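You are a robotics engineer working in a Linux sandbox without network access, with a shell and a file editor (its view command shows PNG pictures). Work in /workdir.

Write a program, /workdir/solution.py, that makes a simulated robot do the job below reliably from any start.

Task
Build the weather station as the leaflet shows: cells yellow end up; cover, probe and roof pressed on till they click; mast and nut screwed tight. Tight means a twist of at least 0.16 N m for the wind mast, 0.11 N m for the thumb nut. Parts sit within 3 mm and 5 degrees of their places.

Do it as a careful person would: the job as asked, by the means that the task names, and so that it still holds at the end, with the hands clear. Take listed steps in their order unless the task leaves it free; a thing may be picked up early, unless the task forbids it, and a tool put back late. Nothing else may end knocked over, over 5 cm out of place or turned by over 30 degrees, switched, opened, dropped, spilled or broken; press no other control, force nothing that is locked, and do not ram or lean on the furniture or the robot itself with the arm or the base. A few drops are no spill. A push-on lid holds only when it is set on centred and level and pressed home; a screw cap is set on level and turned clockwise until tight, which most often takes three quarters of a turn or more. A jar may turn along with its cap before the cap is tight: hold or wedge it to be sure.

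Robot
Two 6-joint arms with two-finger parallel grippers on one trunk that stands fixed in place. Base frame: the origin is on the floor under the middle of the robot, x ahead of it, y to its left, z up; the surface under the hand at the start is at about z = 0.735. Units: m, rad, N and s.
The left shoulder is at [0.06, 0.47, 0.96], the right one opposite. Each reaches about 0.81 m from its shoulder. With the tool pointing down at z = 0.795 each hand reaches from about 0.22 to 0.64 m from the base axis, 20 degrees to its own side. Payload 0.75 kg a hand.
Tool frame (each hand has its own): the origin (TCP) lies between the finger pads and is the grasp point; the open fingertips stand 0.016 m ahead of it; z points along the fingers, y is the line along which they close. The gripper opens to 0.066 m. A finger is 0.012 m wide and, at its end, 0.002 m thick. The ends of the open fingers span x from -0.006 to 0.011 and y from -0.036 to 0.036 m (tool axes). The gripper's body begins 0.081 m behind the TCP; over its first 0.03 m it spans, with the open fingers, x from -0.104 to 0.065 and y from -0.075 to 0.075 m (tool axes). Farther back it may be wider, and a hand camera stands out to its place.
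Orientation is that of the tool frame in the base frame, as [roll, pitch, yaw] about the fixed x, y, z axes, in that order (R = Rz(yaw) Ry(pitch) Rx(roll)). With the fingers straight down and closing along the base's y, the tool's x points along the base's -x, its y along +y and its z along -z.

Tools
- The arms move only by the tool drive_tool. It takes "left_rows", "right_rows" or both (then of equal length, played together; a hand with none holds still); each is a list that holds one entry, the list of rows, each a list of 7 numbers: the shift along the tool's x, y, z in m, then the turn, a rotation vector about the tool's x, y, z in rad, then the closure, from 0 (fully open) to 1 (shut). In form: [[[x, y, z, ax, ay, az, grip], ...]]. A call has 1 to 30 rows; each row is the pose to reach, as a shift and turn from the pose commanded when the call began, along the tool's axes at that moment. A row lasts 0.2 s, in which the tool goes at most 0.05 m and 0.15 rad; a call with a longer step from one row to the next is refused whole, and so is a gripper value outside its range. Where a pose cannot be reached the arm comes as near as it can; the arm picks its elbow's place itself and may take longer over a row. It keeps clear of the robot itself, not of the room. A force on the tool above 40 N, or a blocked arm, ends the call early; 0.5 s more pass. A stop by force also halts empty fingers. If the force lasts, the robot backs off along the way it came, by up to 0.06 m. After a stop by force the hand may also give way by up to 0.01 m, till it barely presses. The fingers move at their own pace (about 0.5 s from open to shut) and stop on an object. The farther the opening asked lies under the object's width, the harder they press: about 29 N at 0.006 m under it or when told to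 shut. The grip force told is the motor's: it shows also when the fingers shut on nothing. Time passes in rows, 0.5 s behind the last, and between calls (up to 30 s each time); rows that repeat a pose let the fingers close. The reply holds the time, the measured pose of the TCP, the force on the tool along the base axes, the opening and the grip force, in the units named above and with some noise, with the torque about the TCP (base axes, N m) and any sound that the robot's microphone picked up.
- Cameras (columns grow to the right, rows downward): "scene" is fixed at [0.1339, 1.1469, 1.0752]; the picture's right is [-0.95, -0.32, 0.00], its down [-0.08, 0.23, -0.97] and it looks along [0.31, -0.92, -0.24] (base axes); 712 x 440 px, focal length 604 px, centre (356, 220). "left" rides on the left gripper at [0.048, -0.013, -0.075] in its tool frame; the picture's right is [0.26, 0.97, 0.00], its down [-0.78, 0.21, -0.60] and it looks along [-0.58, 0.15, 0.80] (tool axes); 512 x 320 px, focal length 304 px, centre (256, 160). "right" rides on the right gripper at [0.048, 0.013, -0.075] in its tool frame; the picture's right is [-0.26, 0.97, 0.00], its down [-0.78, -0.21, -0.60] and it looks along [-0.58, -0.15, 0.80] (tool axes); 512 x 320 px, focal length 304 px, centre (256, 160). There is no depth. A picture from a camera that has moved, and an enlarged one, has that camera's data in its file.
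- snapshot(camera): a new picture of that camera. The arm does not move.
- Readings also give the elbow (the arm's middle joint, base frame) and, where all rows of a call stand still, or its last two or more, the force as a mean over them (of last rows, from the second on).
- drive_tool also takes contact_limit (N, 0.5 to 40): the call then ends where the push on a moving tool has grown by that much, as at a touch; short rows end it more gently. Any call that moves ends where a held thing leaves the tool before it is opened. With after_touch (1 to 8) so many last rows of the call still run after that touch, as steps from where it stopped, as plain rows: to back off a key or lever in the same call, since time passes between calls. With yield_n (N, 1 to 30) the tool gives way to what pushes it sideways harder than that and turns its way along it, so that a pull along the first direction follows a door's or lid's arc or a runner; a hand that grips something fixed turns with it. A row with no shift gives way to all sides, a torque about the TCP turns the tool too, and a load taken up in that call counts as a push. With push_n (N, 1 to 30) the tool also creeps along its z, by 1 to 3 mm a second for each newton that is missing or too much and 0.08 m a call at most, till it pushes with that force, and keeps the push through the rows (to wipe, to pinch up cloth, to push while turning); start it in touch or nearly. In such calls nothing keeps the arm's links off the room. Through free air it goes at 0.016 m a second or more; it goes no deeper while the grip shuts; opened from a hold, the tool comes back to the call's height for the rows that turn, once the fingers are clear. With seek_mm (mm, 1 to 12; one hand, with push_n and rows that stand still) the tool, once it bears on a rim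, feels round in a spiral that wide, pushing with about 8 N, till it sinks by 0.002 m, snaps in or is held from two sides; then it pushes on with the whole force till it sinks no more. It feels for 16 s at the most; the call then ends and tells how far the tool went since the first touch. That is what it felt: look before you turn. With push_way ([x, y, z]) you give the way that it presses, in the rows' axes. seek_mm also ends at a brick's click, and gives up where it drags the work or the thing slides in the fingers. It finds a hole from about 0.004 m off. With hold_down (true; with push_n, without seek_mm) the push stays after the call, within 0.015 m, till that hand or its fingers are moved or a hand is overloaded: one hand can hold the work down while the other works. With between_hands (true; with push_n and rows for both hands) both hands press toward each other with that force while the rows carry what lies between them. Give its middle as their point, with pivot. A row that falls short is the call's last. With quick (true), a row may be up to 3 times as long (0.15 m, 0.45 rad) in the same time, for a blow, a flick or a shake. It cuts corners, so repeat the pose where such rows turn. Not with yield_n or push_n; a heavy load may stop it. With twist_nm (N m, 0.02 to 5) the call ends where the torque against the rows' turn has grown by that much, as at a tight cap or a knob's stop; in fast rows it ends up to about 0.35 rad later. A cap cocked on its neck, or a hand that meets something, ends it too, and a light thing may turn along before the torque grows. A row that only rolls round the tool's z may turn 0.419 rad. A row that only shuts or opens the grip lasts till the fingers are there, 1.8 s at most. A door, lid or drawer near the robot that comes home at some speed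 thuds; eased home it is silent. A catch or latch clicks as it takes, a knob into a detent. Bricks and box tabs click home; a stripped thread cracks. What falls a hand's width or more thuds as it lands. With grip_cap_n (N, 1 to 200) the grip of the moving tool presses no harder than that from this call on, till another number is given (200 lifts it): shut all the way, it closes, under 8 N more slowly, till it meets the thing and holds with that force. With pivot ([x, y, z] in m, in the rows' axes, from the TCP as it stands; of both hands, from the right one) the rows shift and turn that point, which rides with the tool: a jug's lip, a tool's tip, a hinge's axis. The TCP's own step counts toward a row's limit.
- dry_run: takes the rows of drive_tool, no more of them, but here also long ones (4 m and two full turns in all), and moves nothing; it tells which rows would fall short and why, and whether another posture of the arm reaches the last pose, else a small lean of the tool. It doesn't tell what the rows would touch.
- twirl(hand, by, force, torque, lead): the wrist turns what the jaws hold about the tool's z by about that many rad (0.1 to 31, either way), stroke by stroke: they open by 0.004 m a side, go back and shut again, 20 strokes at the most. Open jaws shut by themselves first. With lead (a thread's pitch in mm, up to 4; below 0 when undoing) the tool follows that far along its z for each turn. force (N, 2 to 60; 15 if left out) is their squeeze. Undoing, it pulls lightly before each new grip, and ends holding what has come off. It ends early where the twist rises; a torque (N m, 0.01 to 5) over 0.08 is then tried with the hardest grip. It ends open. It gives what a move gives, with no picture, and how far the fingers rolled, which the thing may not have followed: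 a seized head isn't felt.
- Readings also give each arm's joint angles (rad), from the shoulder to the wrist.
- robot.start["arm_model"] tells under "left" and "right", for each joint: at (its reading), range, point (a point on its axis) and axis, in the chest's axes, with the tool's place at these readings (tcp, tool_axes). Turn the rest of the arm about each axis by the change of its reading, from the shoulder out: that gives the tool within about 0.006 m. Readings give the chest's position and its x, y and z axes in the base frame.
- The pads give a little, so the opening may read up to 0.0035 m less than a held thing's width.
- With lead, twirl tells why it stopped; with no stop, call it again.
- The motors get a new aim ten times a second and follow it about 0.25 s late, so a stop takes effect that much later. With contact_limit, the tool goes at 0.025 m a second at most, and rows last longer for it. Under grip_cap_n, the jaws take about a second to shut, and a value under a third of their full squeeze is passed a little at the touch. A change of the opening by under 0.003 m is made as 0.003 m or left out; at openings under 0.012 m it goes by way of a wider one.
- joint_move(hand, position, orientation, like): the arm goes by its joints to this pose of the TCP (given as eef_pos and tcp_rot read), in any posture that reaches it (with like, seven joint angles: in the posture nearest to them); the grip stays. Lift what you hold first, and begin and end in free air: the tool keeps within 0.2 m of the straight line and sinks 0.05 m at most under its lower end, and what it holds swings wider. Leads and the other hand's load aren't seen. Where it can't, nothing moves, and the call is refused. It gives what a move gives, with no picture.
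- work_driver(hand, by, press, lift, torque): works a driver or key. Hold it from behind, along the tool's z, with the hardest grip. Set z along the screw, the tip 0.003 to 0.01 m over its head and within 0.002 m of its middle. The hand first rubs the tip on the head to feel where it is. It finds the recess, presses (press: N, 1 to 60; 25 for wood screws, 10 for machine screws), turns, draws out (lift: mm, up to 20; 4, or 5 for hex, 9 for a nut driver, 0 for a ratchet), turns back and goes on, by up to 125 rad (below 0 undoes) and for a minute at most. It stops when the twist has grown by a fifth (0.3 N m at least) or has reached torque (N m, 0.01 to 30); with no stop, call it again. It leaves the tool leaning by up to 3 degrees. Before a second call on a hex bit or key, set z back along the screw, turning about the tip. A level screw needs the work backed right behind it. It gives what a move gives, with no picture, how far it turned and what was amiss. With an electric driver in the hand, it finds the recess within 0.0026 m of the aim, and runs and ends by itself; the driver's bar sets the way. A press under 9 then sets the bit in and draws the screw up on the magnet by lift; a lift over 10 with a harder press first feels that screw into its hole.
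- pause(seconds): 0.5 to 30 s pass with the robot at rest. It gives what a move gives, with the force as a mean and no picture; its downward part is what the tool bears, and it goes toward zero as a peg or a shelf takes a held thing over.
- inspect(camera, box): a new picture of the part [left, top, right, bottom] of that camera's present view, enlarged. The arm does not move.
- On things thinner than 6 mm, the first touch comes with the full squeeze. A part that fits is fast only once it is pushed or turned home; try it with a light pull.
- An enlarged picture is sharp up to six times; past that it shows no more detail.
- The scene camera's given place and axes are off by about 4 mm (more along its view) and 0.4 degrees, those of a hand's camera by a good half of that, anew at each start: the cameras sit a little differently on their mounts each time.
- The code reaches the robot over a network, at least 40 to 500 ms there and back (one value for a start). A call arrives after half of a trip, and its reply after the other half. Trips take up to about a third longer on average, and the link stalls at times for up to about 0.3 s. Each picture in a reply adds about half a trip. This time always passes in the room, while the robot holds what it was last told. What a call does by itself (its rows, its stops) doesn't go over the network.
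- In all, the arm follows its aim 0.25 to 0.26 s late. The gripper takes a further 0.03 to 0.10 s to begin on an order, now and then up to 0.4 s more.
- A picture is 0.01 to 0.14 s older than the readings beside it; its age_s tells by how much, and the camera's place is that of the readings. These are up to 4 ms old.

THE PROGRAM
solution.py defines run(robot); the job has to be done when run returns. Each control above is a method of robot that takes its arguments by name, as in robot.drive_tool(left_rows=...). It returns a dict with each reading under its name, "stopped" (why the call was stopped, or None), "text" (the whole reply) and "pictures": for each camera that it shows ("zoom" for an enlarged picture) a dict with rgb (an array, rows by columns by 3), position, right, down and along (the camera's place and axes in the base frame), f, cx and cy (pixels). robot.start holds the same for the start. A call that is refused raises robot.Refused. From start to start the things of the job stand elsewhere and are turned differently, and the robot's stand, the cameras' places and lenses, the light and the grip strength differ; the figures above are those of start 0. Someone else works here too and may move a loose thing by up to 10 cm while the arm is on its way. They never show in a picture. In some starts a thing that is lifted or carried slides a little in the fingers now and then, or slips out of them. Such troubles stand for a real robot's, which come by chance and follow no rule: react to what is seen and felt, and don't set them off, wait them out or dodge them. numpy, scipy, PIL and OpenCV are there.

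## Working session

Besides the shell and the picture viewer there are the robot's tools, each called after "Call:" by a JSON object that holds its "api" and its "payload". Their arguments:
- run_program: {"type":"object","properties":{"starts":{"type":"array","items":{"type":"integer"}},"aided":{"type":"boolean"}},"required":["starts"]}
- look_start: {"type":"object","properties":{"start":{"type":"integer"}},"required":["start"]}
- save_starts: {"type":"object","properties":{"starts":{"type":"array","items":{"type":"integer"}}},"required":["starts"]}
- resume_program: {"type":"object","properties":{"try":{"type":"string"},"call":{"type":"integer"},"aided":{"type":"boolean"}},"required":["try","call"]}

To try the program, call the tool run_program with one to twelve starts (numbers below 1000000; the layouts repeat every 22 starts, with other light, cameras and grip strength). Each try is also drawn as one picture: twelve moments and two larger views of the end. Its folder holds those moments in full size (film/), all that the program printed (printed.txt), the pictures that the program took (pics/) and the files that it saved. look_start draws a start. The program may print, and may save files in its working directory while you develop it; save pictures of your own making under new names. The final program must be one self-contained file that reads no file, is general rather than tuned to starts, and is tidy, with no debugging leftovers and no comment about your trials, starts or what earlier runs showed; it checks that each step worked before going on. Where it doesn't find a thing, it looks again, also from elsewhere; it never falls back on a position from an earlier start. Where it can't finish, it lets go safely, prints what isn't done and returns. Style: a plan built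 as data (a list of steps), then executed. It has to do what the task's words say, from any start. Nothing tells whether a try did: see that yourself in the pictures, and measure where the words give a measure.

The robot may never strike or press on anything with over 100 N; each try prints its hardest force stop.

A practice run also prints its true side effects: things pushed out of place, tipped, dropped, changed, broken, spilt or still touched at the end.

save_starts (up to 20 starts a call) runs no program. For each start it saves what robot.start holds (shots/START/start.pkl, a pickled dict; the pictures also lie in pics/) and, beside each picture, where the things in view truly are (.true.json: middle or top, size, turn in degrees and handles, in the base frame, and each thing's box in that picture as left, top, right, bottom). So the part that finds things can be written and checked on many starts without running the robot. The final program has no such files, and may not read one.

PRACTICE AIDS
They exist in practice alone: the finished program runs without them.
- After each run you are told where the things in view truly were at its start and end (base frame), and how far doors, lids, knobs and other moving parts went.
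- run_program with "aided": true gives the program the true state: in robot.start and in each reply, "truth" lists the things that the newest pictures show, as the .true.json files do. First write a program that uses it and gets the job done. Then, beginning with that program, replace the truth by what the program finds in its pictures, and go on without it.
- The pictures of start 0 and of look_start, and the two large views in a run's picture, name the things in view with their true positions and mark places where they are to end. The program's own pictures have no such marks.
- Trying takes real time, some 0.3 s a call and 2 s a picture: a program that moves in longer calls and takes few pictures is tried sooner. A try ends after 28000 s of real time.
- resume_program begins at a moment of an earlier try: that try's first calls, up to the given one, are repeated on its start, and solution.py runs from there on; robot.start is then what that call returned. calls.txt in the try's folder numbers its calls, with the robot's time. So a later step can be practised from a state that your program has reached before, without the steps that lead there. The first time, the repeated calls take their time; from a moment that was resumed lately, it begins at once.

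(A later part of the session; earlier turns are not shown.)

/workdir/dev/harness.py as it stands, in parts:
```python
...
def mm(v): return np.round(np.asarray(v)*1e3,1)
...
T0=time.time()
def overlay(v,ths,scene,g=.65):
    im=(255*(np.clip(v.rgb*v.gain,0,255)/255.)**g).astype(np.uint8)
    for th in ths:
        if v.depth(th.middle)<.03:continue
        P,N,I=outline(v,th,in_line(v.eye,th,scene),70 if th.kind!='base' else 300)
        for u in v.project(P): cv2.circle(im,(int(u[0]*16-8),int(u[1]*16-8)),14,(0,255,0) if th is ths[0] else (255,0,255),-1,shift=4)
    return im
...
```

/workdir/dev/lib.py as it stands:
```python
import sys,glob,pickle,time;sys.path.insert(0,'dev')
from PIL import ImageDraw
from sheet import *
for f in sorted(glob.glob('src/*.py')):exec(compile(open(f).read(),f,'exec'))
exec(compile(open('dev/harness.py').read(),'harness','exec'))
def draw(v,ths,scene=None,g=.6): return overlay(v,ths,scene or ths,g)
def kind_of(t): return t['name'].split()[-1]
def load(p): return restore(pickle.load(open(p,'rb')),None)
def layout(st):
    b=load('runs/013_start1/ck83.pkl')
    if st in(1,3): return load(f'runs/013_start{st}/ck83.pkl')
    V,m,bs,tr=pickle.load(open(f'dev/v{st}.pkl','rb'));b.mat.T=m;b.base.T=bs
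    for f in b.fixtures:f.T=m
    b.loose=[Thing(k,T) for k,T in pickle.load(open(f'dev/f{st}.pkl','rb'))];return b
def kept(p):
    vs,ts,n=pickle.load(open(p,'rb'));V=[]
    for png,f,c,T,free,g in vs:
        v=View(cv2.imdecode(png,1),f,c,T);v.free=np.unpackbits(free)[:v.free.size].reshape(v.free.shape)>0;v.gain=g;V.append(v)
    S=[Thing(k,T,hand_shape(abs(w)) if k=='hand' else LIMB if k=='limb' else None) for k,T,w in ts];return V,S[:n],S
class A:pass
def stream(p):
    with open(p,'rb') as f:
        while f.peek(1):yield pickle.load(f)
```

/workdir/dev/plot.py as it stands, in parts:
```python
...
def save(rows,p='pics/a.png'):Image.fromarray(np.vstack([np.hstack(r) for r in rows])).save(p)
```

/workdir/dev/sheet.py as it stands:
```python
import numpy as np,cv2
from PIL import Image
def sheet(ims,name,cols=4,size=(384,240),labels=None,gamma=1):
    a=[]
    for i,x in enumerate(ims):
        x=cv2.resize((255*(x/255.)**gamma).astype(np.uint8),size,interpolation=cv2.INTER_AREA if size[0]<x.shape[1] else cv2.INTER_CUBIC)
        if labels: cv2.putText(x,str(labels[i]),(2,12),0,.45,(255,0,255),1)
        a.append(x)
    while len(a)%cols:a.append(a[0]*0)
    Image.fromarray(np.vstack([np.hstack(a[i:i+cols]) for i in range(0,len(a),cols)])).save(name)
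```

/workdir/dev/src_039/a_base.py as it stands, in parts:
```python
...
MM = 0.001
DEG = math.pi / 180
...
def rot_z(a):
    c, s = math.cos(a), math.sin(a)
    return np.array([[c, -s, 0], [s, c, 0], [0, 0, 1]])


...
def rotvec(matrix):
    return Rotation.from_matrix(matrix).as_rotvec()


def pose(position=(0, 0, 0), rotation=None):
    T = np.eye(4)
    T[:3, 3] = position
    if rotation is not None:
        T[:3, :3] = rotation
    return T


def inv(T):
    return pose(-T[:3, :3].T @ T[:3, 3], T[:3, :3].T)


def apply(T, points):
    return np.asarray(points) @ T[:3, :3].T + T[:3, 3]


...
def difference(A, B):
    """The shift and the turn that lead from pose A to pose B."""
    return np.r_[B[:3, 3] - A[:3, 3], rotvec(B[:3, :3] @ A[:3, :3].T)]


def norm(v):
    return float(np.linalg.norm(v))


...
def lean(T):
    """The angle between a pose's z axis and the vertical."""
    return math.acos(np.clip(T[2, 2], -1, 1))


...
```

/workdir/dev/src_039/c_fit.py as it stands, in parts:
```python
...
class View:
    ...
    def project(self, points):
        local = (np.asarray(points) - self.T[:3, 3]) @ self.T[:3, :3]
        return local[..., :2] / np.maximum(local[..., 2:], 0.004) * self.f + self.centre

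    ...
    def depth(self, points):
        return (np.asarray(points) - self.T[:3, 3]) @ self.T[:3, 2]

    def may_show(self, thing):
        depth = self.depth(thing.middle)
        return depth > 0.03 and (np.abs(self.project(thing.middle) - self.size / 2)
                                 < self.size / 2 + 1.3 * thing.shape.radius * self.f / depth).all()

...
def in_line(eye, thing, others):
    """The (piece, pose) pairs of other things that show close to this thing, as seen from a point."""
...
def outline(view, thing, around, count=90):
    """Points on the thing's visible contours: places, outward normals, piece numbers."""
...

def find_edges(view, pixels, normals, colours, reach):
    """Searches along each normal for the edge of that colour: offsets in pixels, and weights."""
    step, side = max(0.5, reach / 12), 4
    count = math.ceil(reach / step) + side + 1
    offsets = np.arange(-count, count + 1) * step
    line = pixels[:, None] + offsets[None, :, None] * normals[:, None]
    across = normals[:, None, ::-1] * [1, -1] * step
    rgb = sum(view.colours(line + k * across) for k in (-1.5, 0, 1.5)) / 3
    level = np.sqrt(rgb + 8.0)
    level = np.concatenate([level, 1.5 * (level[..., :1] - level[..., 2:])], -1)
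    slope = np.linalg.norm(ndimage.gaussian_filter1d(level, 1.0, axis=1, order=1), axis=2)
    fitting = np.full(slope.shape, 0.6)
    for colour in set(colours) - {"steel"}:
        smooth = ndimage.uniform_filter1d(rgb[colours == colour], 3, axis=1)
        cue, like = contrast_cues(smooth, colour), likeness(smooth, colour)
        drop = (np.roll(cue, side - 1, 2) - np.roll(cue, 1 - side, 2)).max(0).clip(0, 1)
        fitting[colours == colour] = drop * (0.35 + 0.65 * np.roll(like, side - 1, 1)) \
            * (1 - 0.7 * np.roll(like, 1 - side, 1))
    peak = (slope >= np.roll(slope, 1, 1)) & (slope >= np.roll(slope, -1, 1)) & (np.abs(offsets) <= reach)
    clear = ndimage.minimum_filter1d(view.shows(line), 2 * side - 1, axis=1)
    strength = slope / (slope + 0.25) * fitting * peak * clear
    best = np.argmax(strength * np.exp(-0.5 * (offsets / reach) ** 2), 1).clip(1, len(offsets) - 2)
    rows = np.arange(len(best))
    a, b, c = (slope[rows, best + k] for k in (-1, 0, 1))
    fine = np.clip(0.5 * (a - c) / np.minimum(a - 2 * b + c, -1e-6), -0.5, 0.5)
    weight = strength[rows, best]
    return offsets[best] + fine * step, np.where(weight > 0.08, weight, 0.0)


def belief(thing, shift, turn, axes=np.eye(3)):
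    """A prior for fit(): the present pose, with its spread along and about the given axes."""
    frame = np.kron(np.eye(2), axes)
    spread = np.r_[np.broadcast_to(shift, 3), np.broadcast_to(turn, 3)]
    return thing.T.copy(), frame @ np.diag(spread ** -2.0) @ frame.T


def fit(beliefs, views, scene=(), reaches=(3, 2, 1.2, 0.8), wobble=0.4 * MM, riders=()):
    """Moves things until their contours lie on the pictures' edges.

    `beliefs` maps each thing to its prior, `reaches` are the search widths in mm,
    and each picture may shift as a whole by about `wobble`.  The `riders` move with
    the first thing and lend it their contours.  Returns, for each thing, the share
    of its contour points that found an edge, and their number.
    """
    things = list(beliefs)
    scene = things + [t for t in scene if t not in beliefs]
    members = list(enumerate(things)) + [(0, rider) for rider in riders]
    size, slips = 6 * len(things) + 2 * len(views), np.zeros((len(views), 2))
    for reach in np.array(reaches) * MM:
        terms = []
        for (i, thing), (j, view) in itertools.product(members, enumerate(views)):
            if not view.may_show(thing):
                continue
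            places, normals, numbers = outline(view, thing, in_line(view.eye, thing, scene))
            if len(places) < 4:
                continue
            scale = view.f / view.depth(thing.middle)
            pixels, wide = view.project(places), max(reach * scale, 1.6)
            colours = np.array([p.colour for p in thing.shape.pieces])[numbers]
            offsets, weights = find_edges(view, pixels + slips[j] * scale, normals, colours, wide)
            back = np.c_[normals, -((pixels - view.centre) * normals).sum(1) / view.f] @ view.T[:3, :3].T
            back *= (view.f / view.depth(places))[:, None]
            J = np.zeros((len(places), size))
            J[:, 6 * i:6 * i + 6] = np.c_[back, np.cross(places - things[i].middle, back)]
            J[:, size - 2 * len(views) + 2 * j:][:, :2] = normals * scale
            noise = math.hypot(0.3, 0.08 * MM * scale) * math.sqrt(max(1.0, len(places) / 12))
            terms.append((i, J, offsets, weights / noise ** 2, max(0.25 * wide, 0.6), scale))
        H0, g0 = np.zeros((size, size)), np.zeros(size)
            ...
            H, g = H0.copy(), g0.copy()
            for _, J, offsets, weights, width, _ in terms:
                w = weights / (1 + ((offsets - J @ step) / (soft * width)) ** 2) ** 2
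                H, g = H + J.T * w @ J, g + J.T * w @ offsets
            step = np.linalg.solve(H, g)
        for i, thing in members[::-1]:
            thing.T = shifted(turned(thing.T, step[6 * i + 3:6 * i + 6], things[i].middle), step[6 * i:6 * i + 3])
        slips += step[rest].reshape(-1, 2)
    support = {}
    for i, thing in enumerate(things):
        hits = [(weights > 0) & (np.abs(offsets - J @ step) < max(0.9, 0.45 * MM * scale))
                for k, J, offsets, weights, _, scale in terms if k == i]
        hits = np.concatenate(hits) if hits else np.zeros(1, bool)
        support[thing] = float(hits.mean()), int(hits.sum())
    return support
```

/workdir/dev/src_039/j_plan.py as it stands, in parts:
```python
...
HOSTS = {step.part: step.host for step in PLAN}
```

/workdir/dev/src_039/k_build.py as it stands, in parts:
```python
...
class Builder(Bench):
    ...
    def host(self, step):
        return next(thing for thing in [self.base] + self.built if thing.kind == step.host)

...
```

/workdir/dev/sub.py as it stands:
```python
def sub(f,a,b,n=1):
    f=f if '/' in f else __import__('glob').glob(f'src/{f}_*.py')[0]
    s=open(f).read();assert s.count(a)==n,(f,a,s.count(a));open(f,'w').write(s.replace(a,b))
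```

View /workdir/pics/a.png

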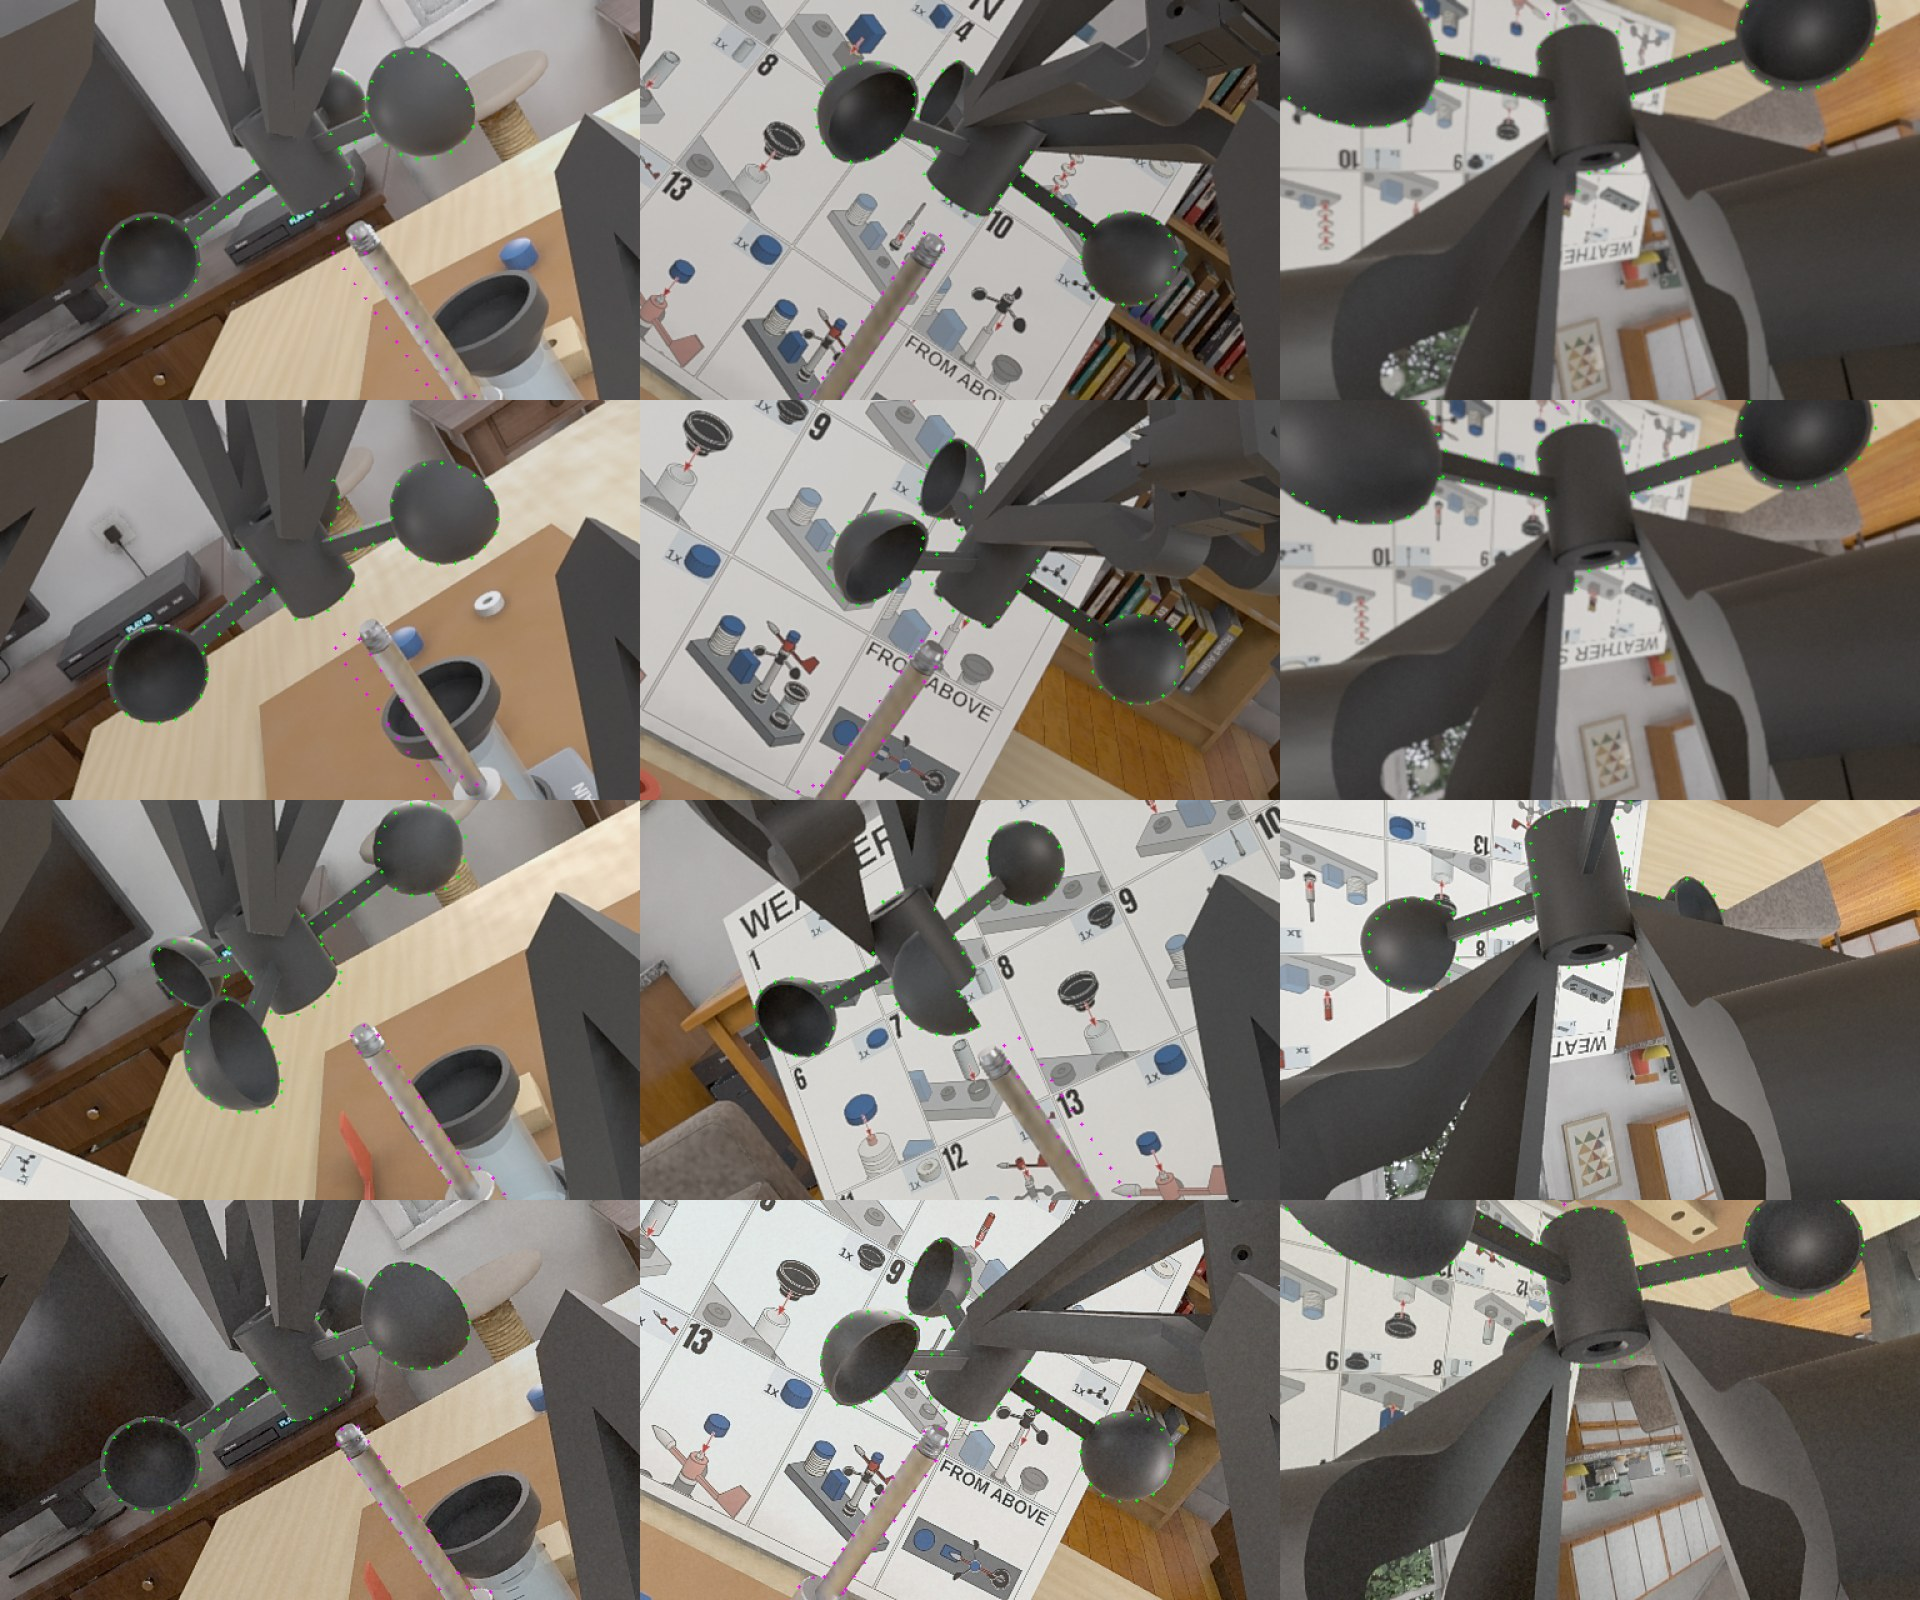

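```bash
cd /workdir; export OMP_NUM_THREADS=1 OPENBLAS_NUM_THREADS=1; cat > /tmp/ed.py <<'EOF'
exec(open('dev/sub.py').read())
sub('c','''def find_edges(view, pixels, normals, colours, reach):
    """Searches along each normal for the edge of that colour: offsets in pixels, and weights."""
''','''def edge_profiles(view, pixels, normals, colours, reach):
    """Samples along each normal: offsets in pixels, the picture's slope, and the strength of edges of that colour."""
''')
sub('c','''    strength = slope / (slope + 0.25) * fitting * peak * clear
''','''    return offsets, slope, slope / (slope + 0.25) * fitting * peak * clear


def find_edges(view, pixels, normals, colours, reach):
    """Searches along each normal for the edge of that colour: offsets in pixels, and weights."""
    offsets, slope, strength = edge_profiles(view, pixels, normals, colours, reach)
''')
sub('c','''    return offsets[best] + fine * step, np.where(weight > 0.08, weight, 0.0)
''','''    return offsets[best] + fine * (offsets[1] - offsets[0]), np.where(weight > 0.08, weight, 0.0)


def contours(view, thing, scene):
    """A thing's contour points in a picture: places, normals, colours, and the pixels to a metre there."""
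    places, normals, numbers = outline(view, thing, in_line(view.eye, thing, scene))
    colours = np.array([p.colour for p in thing.shape.pieces])[numbers]
    return places, normals, colours, view.f / view.depth(thing.middle)


def rough_slip(view, things, scene, reach):
    """The shift of a whole picture, in metres, that lays these things' contours best on its edges."""
    steps = np.linspace(-reach, reach, 31)
    slips = np.array([slip for slip in itertools.product(steps, steps) if norm(slip) <= reach])
    votes = np.ones(len(slips))
    for places, normals, colours, scale in (contours(view, thing, scene) for thing in things if view.may_show(thing)):
        if len(places) >= 4:
            offsets, _, strength = edge_profiles(view, view.project(places), normals, colours, reach * scale)
            strength = ndimage.gaussian_filter1d(strength, 0.8 * MM * scale / (offsets[1] - offsets[0]), axis=1)
            votes += sum(np.interp(slips @ normal * scale, offsets, row) for normal, row in zip(normals, strength))
    return slips[np.argmax(votes * (1 - 0.25 * (slips ** 2).sum(1) / reach ** 2))]
''')
sub('c','''            places, normals, numbers = outline(view, thing, in_line(view.eye, thing, scene))
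            if len(places) < 4:
                continue
            scale = view.f / view.depth(thing.middle)
            pixels, wide = view.project(places), max(reach * scale, 1.6)
            colours = np.array([p.colour for p in thing.shape.pieces])[numbers]
''','''            places, normals, colours, scale = contours(view, thing, scene)
            if len(places) < 4:
                continue
            pixels, wide = view.project(places), max(reach * scale, 1.6)
''')
sub('c','wobble=0.4 * MM, riders=()):','wobble=0.4 * MM, riders=(), roam=0.0):')
sub('c','''    of its contour points that found an edge, and their number.
''','''    of its contour points that found an edge, and their number.

    With `roam`, each picture's shift is first sought that far, and it keeps its shift afterwards.
''')
sub('c','''np.zeros((len(views), 2))
    for reach''','''np.zeros((len(views), 2))
    if roam:
        slips += [rough_slip(view, things + list(riders), scene, roam) for view in views]
    for reach''')
sub('c','''    support = {}
''','''    for view, slip in zip(views, slips) if roam else ():
        view.T = view.T @ pose((*-slip, 0))
    support = {}
''')
EOF
python3 /tmp/ed.py; cat > dev/e12.py <<'EOF'
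exec(open('dev/lib.py').read())
import copy
def station(S,thing):
    base=[t for t in S if t.kind=='base'][0]
    on=[t for t in S if t.kind in HOSTS and t is not thing and abs(apply(inv(base.T),t.T[:3,3])[1])<.006 and abs(apply(inv(base.T),t.T[:3,3])[0])<.12 and t.T[2,3]>.765]
    return base,on
for p in sorted(f for pat in sys.argv[1:] for f in glob.glob(f'runs/039_start{pat}.pkl')):
    out=p[9:-4].ljust(30)
    for roam in (0,10*MM):
        V,(thing,host),S=kept(p);base,on=station(S,thing);T0=[v.T for v in V];b0=base.T;h0=host.T;t0=time.time()
        prior=belief(base,(1.5*MM,1.5*MM,.5*MM),(.002,.002,.006))
        s=fit({base:prior},V,S,(3,2,1.2) if roam else (5,3,2,1.2),2.5*MM if roam else MM,on,roam)[base]
        out+=f' | {s[0]:.2f} {s[1]:3}'
        if host is not base:
            s=fit({host:belief(host,(MM,MM,.5*MM),.008)},V,S,(3,2,1.2),MM,[t for t in on if HOSTS[t.kind]==host.kind])[host];out+=f' h {s[0]:.2f} {s[1]:3}'
    out+=f' {time.time()-t0:.1f}s b{mm(difference(b0,base.T)[:3])} '+' '.join(str(mm((inv(a)@v.T)[:2,3])) for a,v in zip(T0,V))
    print(out,flush=True)
EOF
python3 dev/e12.py '26/*hover_rotor' '29/*hover_rotor' '32/*_mast' '32/*hover_rotor' 2>&1 | grep -v pre_ | cut -c1-200
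```

```text
start26/o0949_hover_rotor      | 0.57  68 h 0.75  36 | 0.61  72 h 0.72  34 0.1s b[-0.2  0.1 -0. ] [ 0.3 -0.4] [-0.  -0.9] [0. 0.]
start26/o0968_hover_rotor      | 0.53  95 h 0.60  30 | 0.52  92 h 0.62  31 0.1s b[-0.2  1.   0.1] [1.1 0.7] [0.7 1. ] [0. 0.]
start26/o0983_hover_rotor      | 0.50  93 h 0.54  27 | 0.49  92 h 0.58  29 0.1s b[0.1 1.8 0.1] [-0.2  2.4] [0.1 1.4] [0. 0.]
start26/o1002_hover_rotor      | 0.57  68 h 0.80  37 | 0.56  70 h 0.80  37 0.1s b[-0.4 -0.4 -0.1] [-0.1 -0.7] [ 0.5 -0.9] [0. 0.]
start26/o1134_hover_rotor      | 0.79  55 h 0.68  34 | 0.80  55 h 0.66  33 0.1s b[ 0.2 -0.5 -0.1] [-0.8 -0.7] [0. 0.] [0. 0.]
start26/o1153_hover_rotor      | 0.46  27 h 0.69  36 | 0.53  31 h 0.69  34 0.1s b[ 0.1 -0.4 -0.1] [0. 0.] [-0.5 -1.8] [0. 0.]
start26/o1168_hover_rotor      | 0.52  30 h 0.80  37 | 0.52  30 h 0.80  36 0.1s b[ 0.1 -0.7 -0.1] [-0.5 -1.3] [0. 0.] [0. 0.]
start26/o1184_hover_rotor      | 0.45  34 h 0.67  33 | 0.41  34 h 0.69  34 0.1s b[ 0.1  0.1 -0. ] [0. 0.] [-0. -1.] [0. 0.]
start26/o1315_hover_rotor      | 0.58  49 h 0.73  36 | 0.63  52 h 0.76  38 0.1s b[ 0.9  0.2 -0. ] [-0.9 -0.9] [2.8 0.6] [0. 0.]
start26/o1332_hover_rotor      | 0.70  57 h 0.78  38 | 0.71  60 h 0.65  32 0.1s b[ 0.8 -0.7 -0. ] [-0.9 -0.6] [-0.5 -1.2] [0. 0.]
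start26/o1349_hover_rotor      | 0.65  51 h 0.70  35 | 0.64  51 h 0.67  34 0.1s b[ 0.3 -0.3 -0. ] [-0.8 -1.1] [0. 0.] [0. 0.]
start26/o1367_hover_rotor      | 0.61  48 h 0.75  36 | 0.59  47 h 0.77  37 0.1s b[ 0.1 -0.4  0. ] [-0.5 -0.2] [-0.2 -0.9] [0. 0.]
start26/o1498_hover_rotor      | 0.46  92 h 0.67  33 | 0.50  98 h 0.68  34 0.1s b[-0.9 -1.8  0.2] [-2.5  1.9] [0. 0.] [0. 0.]
start26/o1515_hover_rotor      | 0.48 102 h 0.79  38 | 0.54 112 h 0.62  30 0.1s b[-1.2 -1.7  0.2] [-0.8  2.2] [ 1.7 -1.1] [0. 0.]
start26/o1531_hover_rotor      | 0.43  84 h 0.80  37 | 0.45  89 h 0.65  30 0.1s b[-0.4 -1.7  0.1] [-1.4  1.2] [0. 0.] [0. 0.]
start26/o1549_hover_rotor      | 0.44  87 h 0.73  32 | 0.54 104 h 0.82  37 0.1s b[-0.6 -2.5  0.2] [0. 0.] [-2.   1.8] [0. 0.]
start26/o1683_hover_rotor      | 0.44 145 h 0.55  29 | 0.43 162 h 0.80  43 0.2s b[ 3.   3.6 -0.1] [ 5.7 -2.8] [6.9 2. ] [0. 0.]
start26/o1701_hover_rotor      | 0.42 132 h 0.54  29 | 0.45 149 h 0.52  27 0.2s b[3.1 0.  0.1] [6.2 2.2] [ 4.8 -1.5] [0. 0.]
start26/o1716_hover_rotor      | 0.44 148 h 0.57  32 | 0.46 169 h 0.83  45 0.2s b[ 3.3  3.4 -0.2] [ 5.3 -3.5] [6.6 1. ] [0. 0.]
start26/o1735_hover_rotor      | 0.44 143 h 0.49  27 | 0.45 160 h 0.48  27 0.2s b[ 2.3 -1.4  0.5] [5.6 2.6] [ 2.9 -0.6] [0. 0.]
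start26/o1868_hover_rotor      | 0.43  83 h 0.67  32 | 0.46  90 h 0.65  31 0.1s b[-0.9 -1.8  0.3] [-2.6  1.3] [0. 0.] [0. 0.]
start26/o1888_hover_rotor      | 0.43  87 h 0.71  34 | 0.52 100 h 0.72  36 0.1s b[-1.6 -1.9  0.2] [-2.7  1.4] [0. 0.] [0. 0.]
start26/o1907_hover_rotor      | 0.43  77 h 0.73  35 | 0.46  84 h 0.72  36 0.1s b[ 7.1 -0.8 -0.1] [7.2 5.3] [0. 0.] [0. 0.]
start26/o1925_hover_rotor      | 0.43  71 h 0.67  33 | 0.44  86 h 0.76  38 0.1s b[ 2.6  1.2 -0.1] [6.7 3.5] [0. 0.] [0. 0.]
start26/o2059_hover_rotor      | 0.48  72 h 0.71  40 | 0.53 102 h 0.74  43 0.1s b[ 3.1  2.2 -0.1] [7.5 3.7] [0. 0.] [0. 0.]
start26/o2076_hover_rotor      | 0.45  83 h 0.69  35 | 0.45  88 h 0.73  37 0.1s b[ 5.1 -0.4 -0.1] [0. 0.] [8.8 4.6] [0. 0.]
start26/o2091_hover_rotor      | 0.44  81 h 0.79  38 | 0.44  63 h 0.79  38 0.1s b[-0.1 -0.8  0.1] [-0.1  0.2] [0. 0.] [0. 0.]
start26/o2108_hover_rotor      | 0.46  79 h 0.62  31 | 0.49  91 h 0.69  35 0.1s b[ 6.6 -2.   0. ] [8.9 5.8] [0. 0.] [0. 0.]
start26/o2241_hover_rotor      | 0.49 118 h 0.62  31 | 0.51 125 h 0.70  35 0.2s b[ 3.8 -0.8  0.2] [ 4.5 -0.7] [ 0.6 -3. ] [-1.  -0.4]
start26/o2379_hover_rotor      | 0.53 135 h 0.52  26 | 0.50 131 h 0.65  34 0.2s b[ 3.6  3.1 -0.2] [ 4.9 -2.3] [-6.4 -2.3] [2.  0.7]
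start26/o2398_hover_rotor      | 0.36  71 h 0.78  35 | 0.39  79 h 0.78  35 0.2s b[1.  0.2 0.1] [2.3 1. ] [-0.4 -1.4] [0.2 1.1]
start26/o2416_hover_rotor      | 0.36  72 h 0.70  33 | 0.36  74 h 0.74  35 0.2s b[1.9 1.  0.3] [ 0.4 -2.9] [ 3.6 -0.2] [ 0.6 -3.3]
start26/o2437_hover_rotor      | 0.35  69 h 0.64  27 | 0.41  82 h 0.73  30 0.2s b[ 0.4  0.7 -0.1] [ 3.2 -0.5] [ 0.8 -2.7] [-1.4  2.2]
start29/o1089_hover_rotor      | 0.57  63 h 0.72  36 | 0.58  64 h 0.71  35 0.1s b[0.  0.5 0. ] [-0.4 -0.6] [-0.8  0.7] [0. 0.]
start29/o1108_hover_rotor      | 0.70  74 h 0.66  33 | 0.62  66 h 0.64  32 0.1s b[0.  0.5 0.1] [-0.8 -0.6] [0.4 1.3] [0. 0.]
start29/o1131_hover_rotor      | 0.66  76 h 0.72  33 | 0.73  82 h 0.85  39 0.1s b[-0.   2.3 -0.1] [0.2 1. ] [ 5.7 -0.1] [0. 0.]
start29/o1150_hover_rotor      | 0.71  98 h 0.73  33 | 0.71  97 h 0.68  32 0.1s b[0.5 0.3 0.2] [-0.3  3.5] [-0.8 -0.1] [ 1.1 -0.4]
start29/o1389_hover_rotor      | 0.52  69 h 0.59  29 | 0.60  76 h 0.76  39 0.1s b[ 0.4  3.5 -0.1] [0.  1.2] [3.8 0.6] [0. 0.]
start29/o1406_hover_rotor      | 0.48  59 h 0.67  34 | 0.69  85 h 0.75  40 0.1s b[-0.1  3.1  0.1] [5.  1.3] [0.2 0.6] [0. 0.]
start29/o1425_hover_rotor      | 0.56  86 h 0.58  29 | 0.61  94 h 0.81  38 0.1s b[-0.3  2.5 -0.1] [0.8 0.7] [ 5.3 -2.3] [2.4 1.7]
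start29/o1445_hover_rotor      | 0.58  95 h 0.65  30 | 0.59  98 h 0.65  30 0.1s b[-0.2  0.4 -0. ] [ 0.9 -0.4] [ 0.3 -1.1] [2.7 1.5]
start29/o1579_hover_rotor      | 0.62 127 h 0.67  35 | 0.63 129 h 0.71  37 0.1s b[ 1.3 -0.7 -0.2] [-0.8 -0.1] [ 0.2 -2.3] [0. 0.]
start29/o1597_hover_rotor      | 0.61  66 h 0.73  37 | 0.66  71 h 0.86  44 0.1s b[0.2 2.5 0. ] [-0.1 -0.5] [3.3 2.1] [0. 0.]
start29/o1617_hover_rotor      | 0.75  87 h 0.71  35 | 0.74  84 h 0.69  34 0.1s b[ 0.4  0.9 -0.4] [0.9 1. ] [-1.2 -0.9] [0. 0.]
start29/o1634_hover_rotor      | 0.69  85 h 0.61  28 | 0.79  95 h 0.73  36 0.1s b[-0.2  1.9  0. ] [4.9 4.3] [1.  0.7] [0. 0.]
start29/o1767_hover_rotor      | 0.60 114 h 0.73  37 | 0.60 115 h 0.75  38 0.1s b[ 1.2 -1.6 -0.1] [-0.6 -2.5] [-0.5 -0.6] [0. 0.]
start29/o1784_hover_rotor      | 0.56 108 h 0.82  41 | 0.60 117 h 0.80  40 0.1s b[ 0.7 -2.6 -0.2] [ 0.5 -1.4] [-0.  -2.8] [0. 0.]
start29/o1800_hover_rotor      | 0.49  95 h 0.71  36 | 0.57 106 h 0.78  40 0.1s b[ 0.2 -2.8 -0.3] [ 0.4 -3.2] [ 1.2 -2.5] [0. 0.]
start29/o1818_hover_rotor      | 0.47  93 h 0.76  39 | 0.51 102 h 0.78  38 0.1s b[ 0.9 -2.6 -0.5] [-0.1 -3.5] [ 0.8 -1.9] [0. 0.]
start29/o1956_hover_rotor      | 0.54  62 h 0.76  37 | 0.64  73 h 0.84  42 0.1s b[-0.   2.4 -0. ] [-0.6  1.3] [5.9 1.7] [0. 0.]
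start29/o1975_hover_rotor      | 0.51  35 h 0.60  31 | 0.47  35 h 0.57  31 0.1s b[ 0.4 -0.1 -0.2] [-1.1  0.9] [0. 0.] [0. 0.]
start29/o1992_hover_rotor      | 0.66  62 h 0.65  31 | 0.71  67 h 0.61  30 0.1s b[0.7 1.2 0.1] [-0.6  2.2] [0. 0.] [0. 0.]
start29/o2012_hover_rotor      | 0.79  64 h 0.73  38 | 0.79  63 h 0.74  39 0.1s b[-0.5  1.   0. ] [-0.   1.6] [0. 0.] [0. 0.]
Traceback (most recent call last):
  File "/workdir/dev/e12.py", line 10, in <module>
    V,(thing,host),S=kept(p);base,on=station(S,thing);T0=[v.T for v in V];b0=base.T;h0=host.T;t0=time.time()
      ^^^^^^^^^^^^
ValueError: not enough values to unpack (expected 2, got 1)
```

```bash
cd /workdir; export OMP_NUM_THREADS=1 OPENBLAS_NUM_THREADS=1; cat > dev/whole.py <<'EOF'
exec(open('dev/lib.py').read())
def station(S,thing):
    base=[t for t in S if t.kind=='base'][0]
    on=[t for t in S if t.kind in HOSTS and t is not thing and abs(apply(inv(base.T),t.T[:3,3])[1])<.009 and abs(apply(inv(base.T),t.T[:3,3])[0])<.12 and t.T[2,3]>.765]
    return base,on
if __name__=='__main__':
  rows=[]
  for p in sys.argv[1:]:
    p=glob.glob(f'runs/{p}*.pkl')[0];V,ts,S=kept(p);base,on=station(S,ts[0])
    print(p,'base',mm(base.T[:3,3]),np.round(rotvec(base.T[:3,:3]@rot_z(math.pi/2))/DEG,1),[(t.kind,mm(apply(inv(base.T),t.T[:3,3])).tolist(),round(lean(inv(base.T)@t.T)/DEG,1)) for t in on if t.kind in('mast','tube','probe','funnel')])
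    rows.append(np.hstack([cv2.resize(overlay(v,[ts[0],base]+on,S),(800,500)) for v in V[:2]]))
  Image.fromarray(np.vstack(rows)).save('pics/a.png')
EOF
python3 dev/whole.py 039_start26/o0949 039_start26/o1683 039_start29/o1089; ls runs/039_start26/*done_mast.pkl;  grep -E "^base|checkpoint" runs/039_start26/log.txt | head -30
```

```text
runs/039_start26/o0949_hover_rotor.pkl base [541.3  52.8 743.9] [ 0.1  0.5 -2.3] [('mast', [35.1, 1.3, 27.4], 0.1), ('probe', [-111.1, -5.0, 27.5], 2.3), ('tube', [109.4, -0.6, 25.5], 0.6), ('funnel', [109.5, -1.2, 86.0], 0.6)]
runs/039_start26/o1683_hover_rotor.pkl base [540.2  50.6 745.3] [ 0.   0.6 -1.8] [('mast', [33.2, 7.5, 25.8], 1.1), ('probe', [-111.1, -5.0, 27.5], 2.3), ('tube', [109.4, -0.6, 25.5], 0.6), ('funnel', [109.5, -1.2, 86.0], 0.6)]
runs/039_start29/o1089_hover_rotor.pkl base [533.4  52.6 742.2] [0.2 0.6 2.2] [('mast', [37.2, 0.5, 27.4], 0.3), ('probe', [-116.9, -1.6, 26.5], 3.9), ('tube', [110.2, -0.1, 26.5], 0.7), ('funnel', [109.9, -0.8, 87.0], 0.7)]
runs/039_start26/o0772_done_mast.pkl
runs/039_start26/o0887_done_mast.pkl
runs/039_start26/o0926_done_mast.pkl
base [0.46, 0.77]
== checkpoint 87 stock real=336 cpu=36 sim=121
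== checkpoint 139 done cell real=584 cpu=48 sim=284
== checkpoint 185 done cell real=767 cpu=55 sim=392
== checkpoint 263 done cover real=1072 cpu=63 sim=582
== checkpoint 311 done probe real=1318 cpu=67 sim=691
== checkpoint 358 done louvre real=1473 cpu=72 sim=806
== checkpoint 406 done louvre real=1656 cpu=81 sim=929
base [0.19, 0.7]
== checkpoint 496 stock real=1802 cpu=100 sim=1067
== checkpoint 543 done louvre real=1988 cpu=109 sim=1195
== checkpoint 583 done louvre real=2132 cpu=116 sim=1294
== checkpoint 634 done roof real=2364 cpu=123 sim=1419
== checkpoint 682 done tube real=2552 cpu=128 sim=1546
== checkpoint 734 done funnel real=2822 cpu=133 sim=1695
== checkpoint 926 done mast real=3755 cpu=145 sim=2127
base [0.18, 0.59]
== checkpoint 1114 stock real=4400 cpu=169 sim=2486
base [0.19, 0.57]
== checkpoint 1294 stock real=4867 cpu=192 sim=2821
base [0.19, 0.57]
== checkpoint 1476 stock real=5371 cpu=216 sim=3172
base [0.17, 0.58]
== checkpoint 1662 stock real=5960 cpu=239 sim=3546
base [0.19, 0.59]
== checkpoint 1846 stock real=6476 cpu=260 sim=3873
base [0.19, 0.58]
== checkpoint 2037 stock real=7061 cpu=283 sim=4244
base [0.2, 0.57]
== checkpoint 2219 stock real=7524 cpu=305 sim=4584
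```

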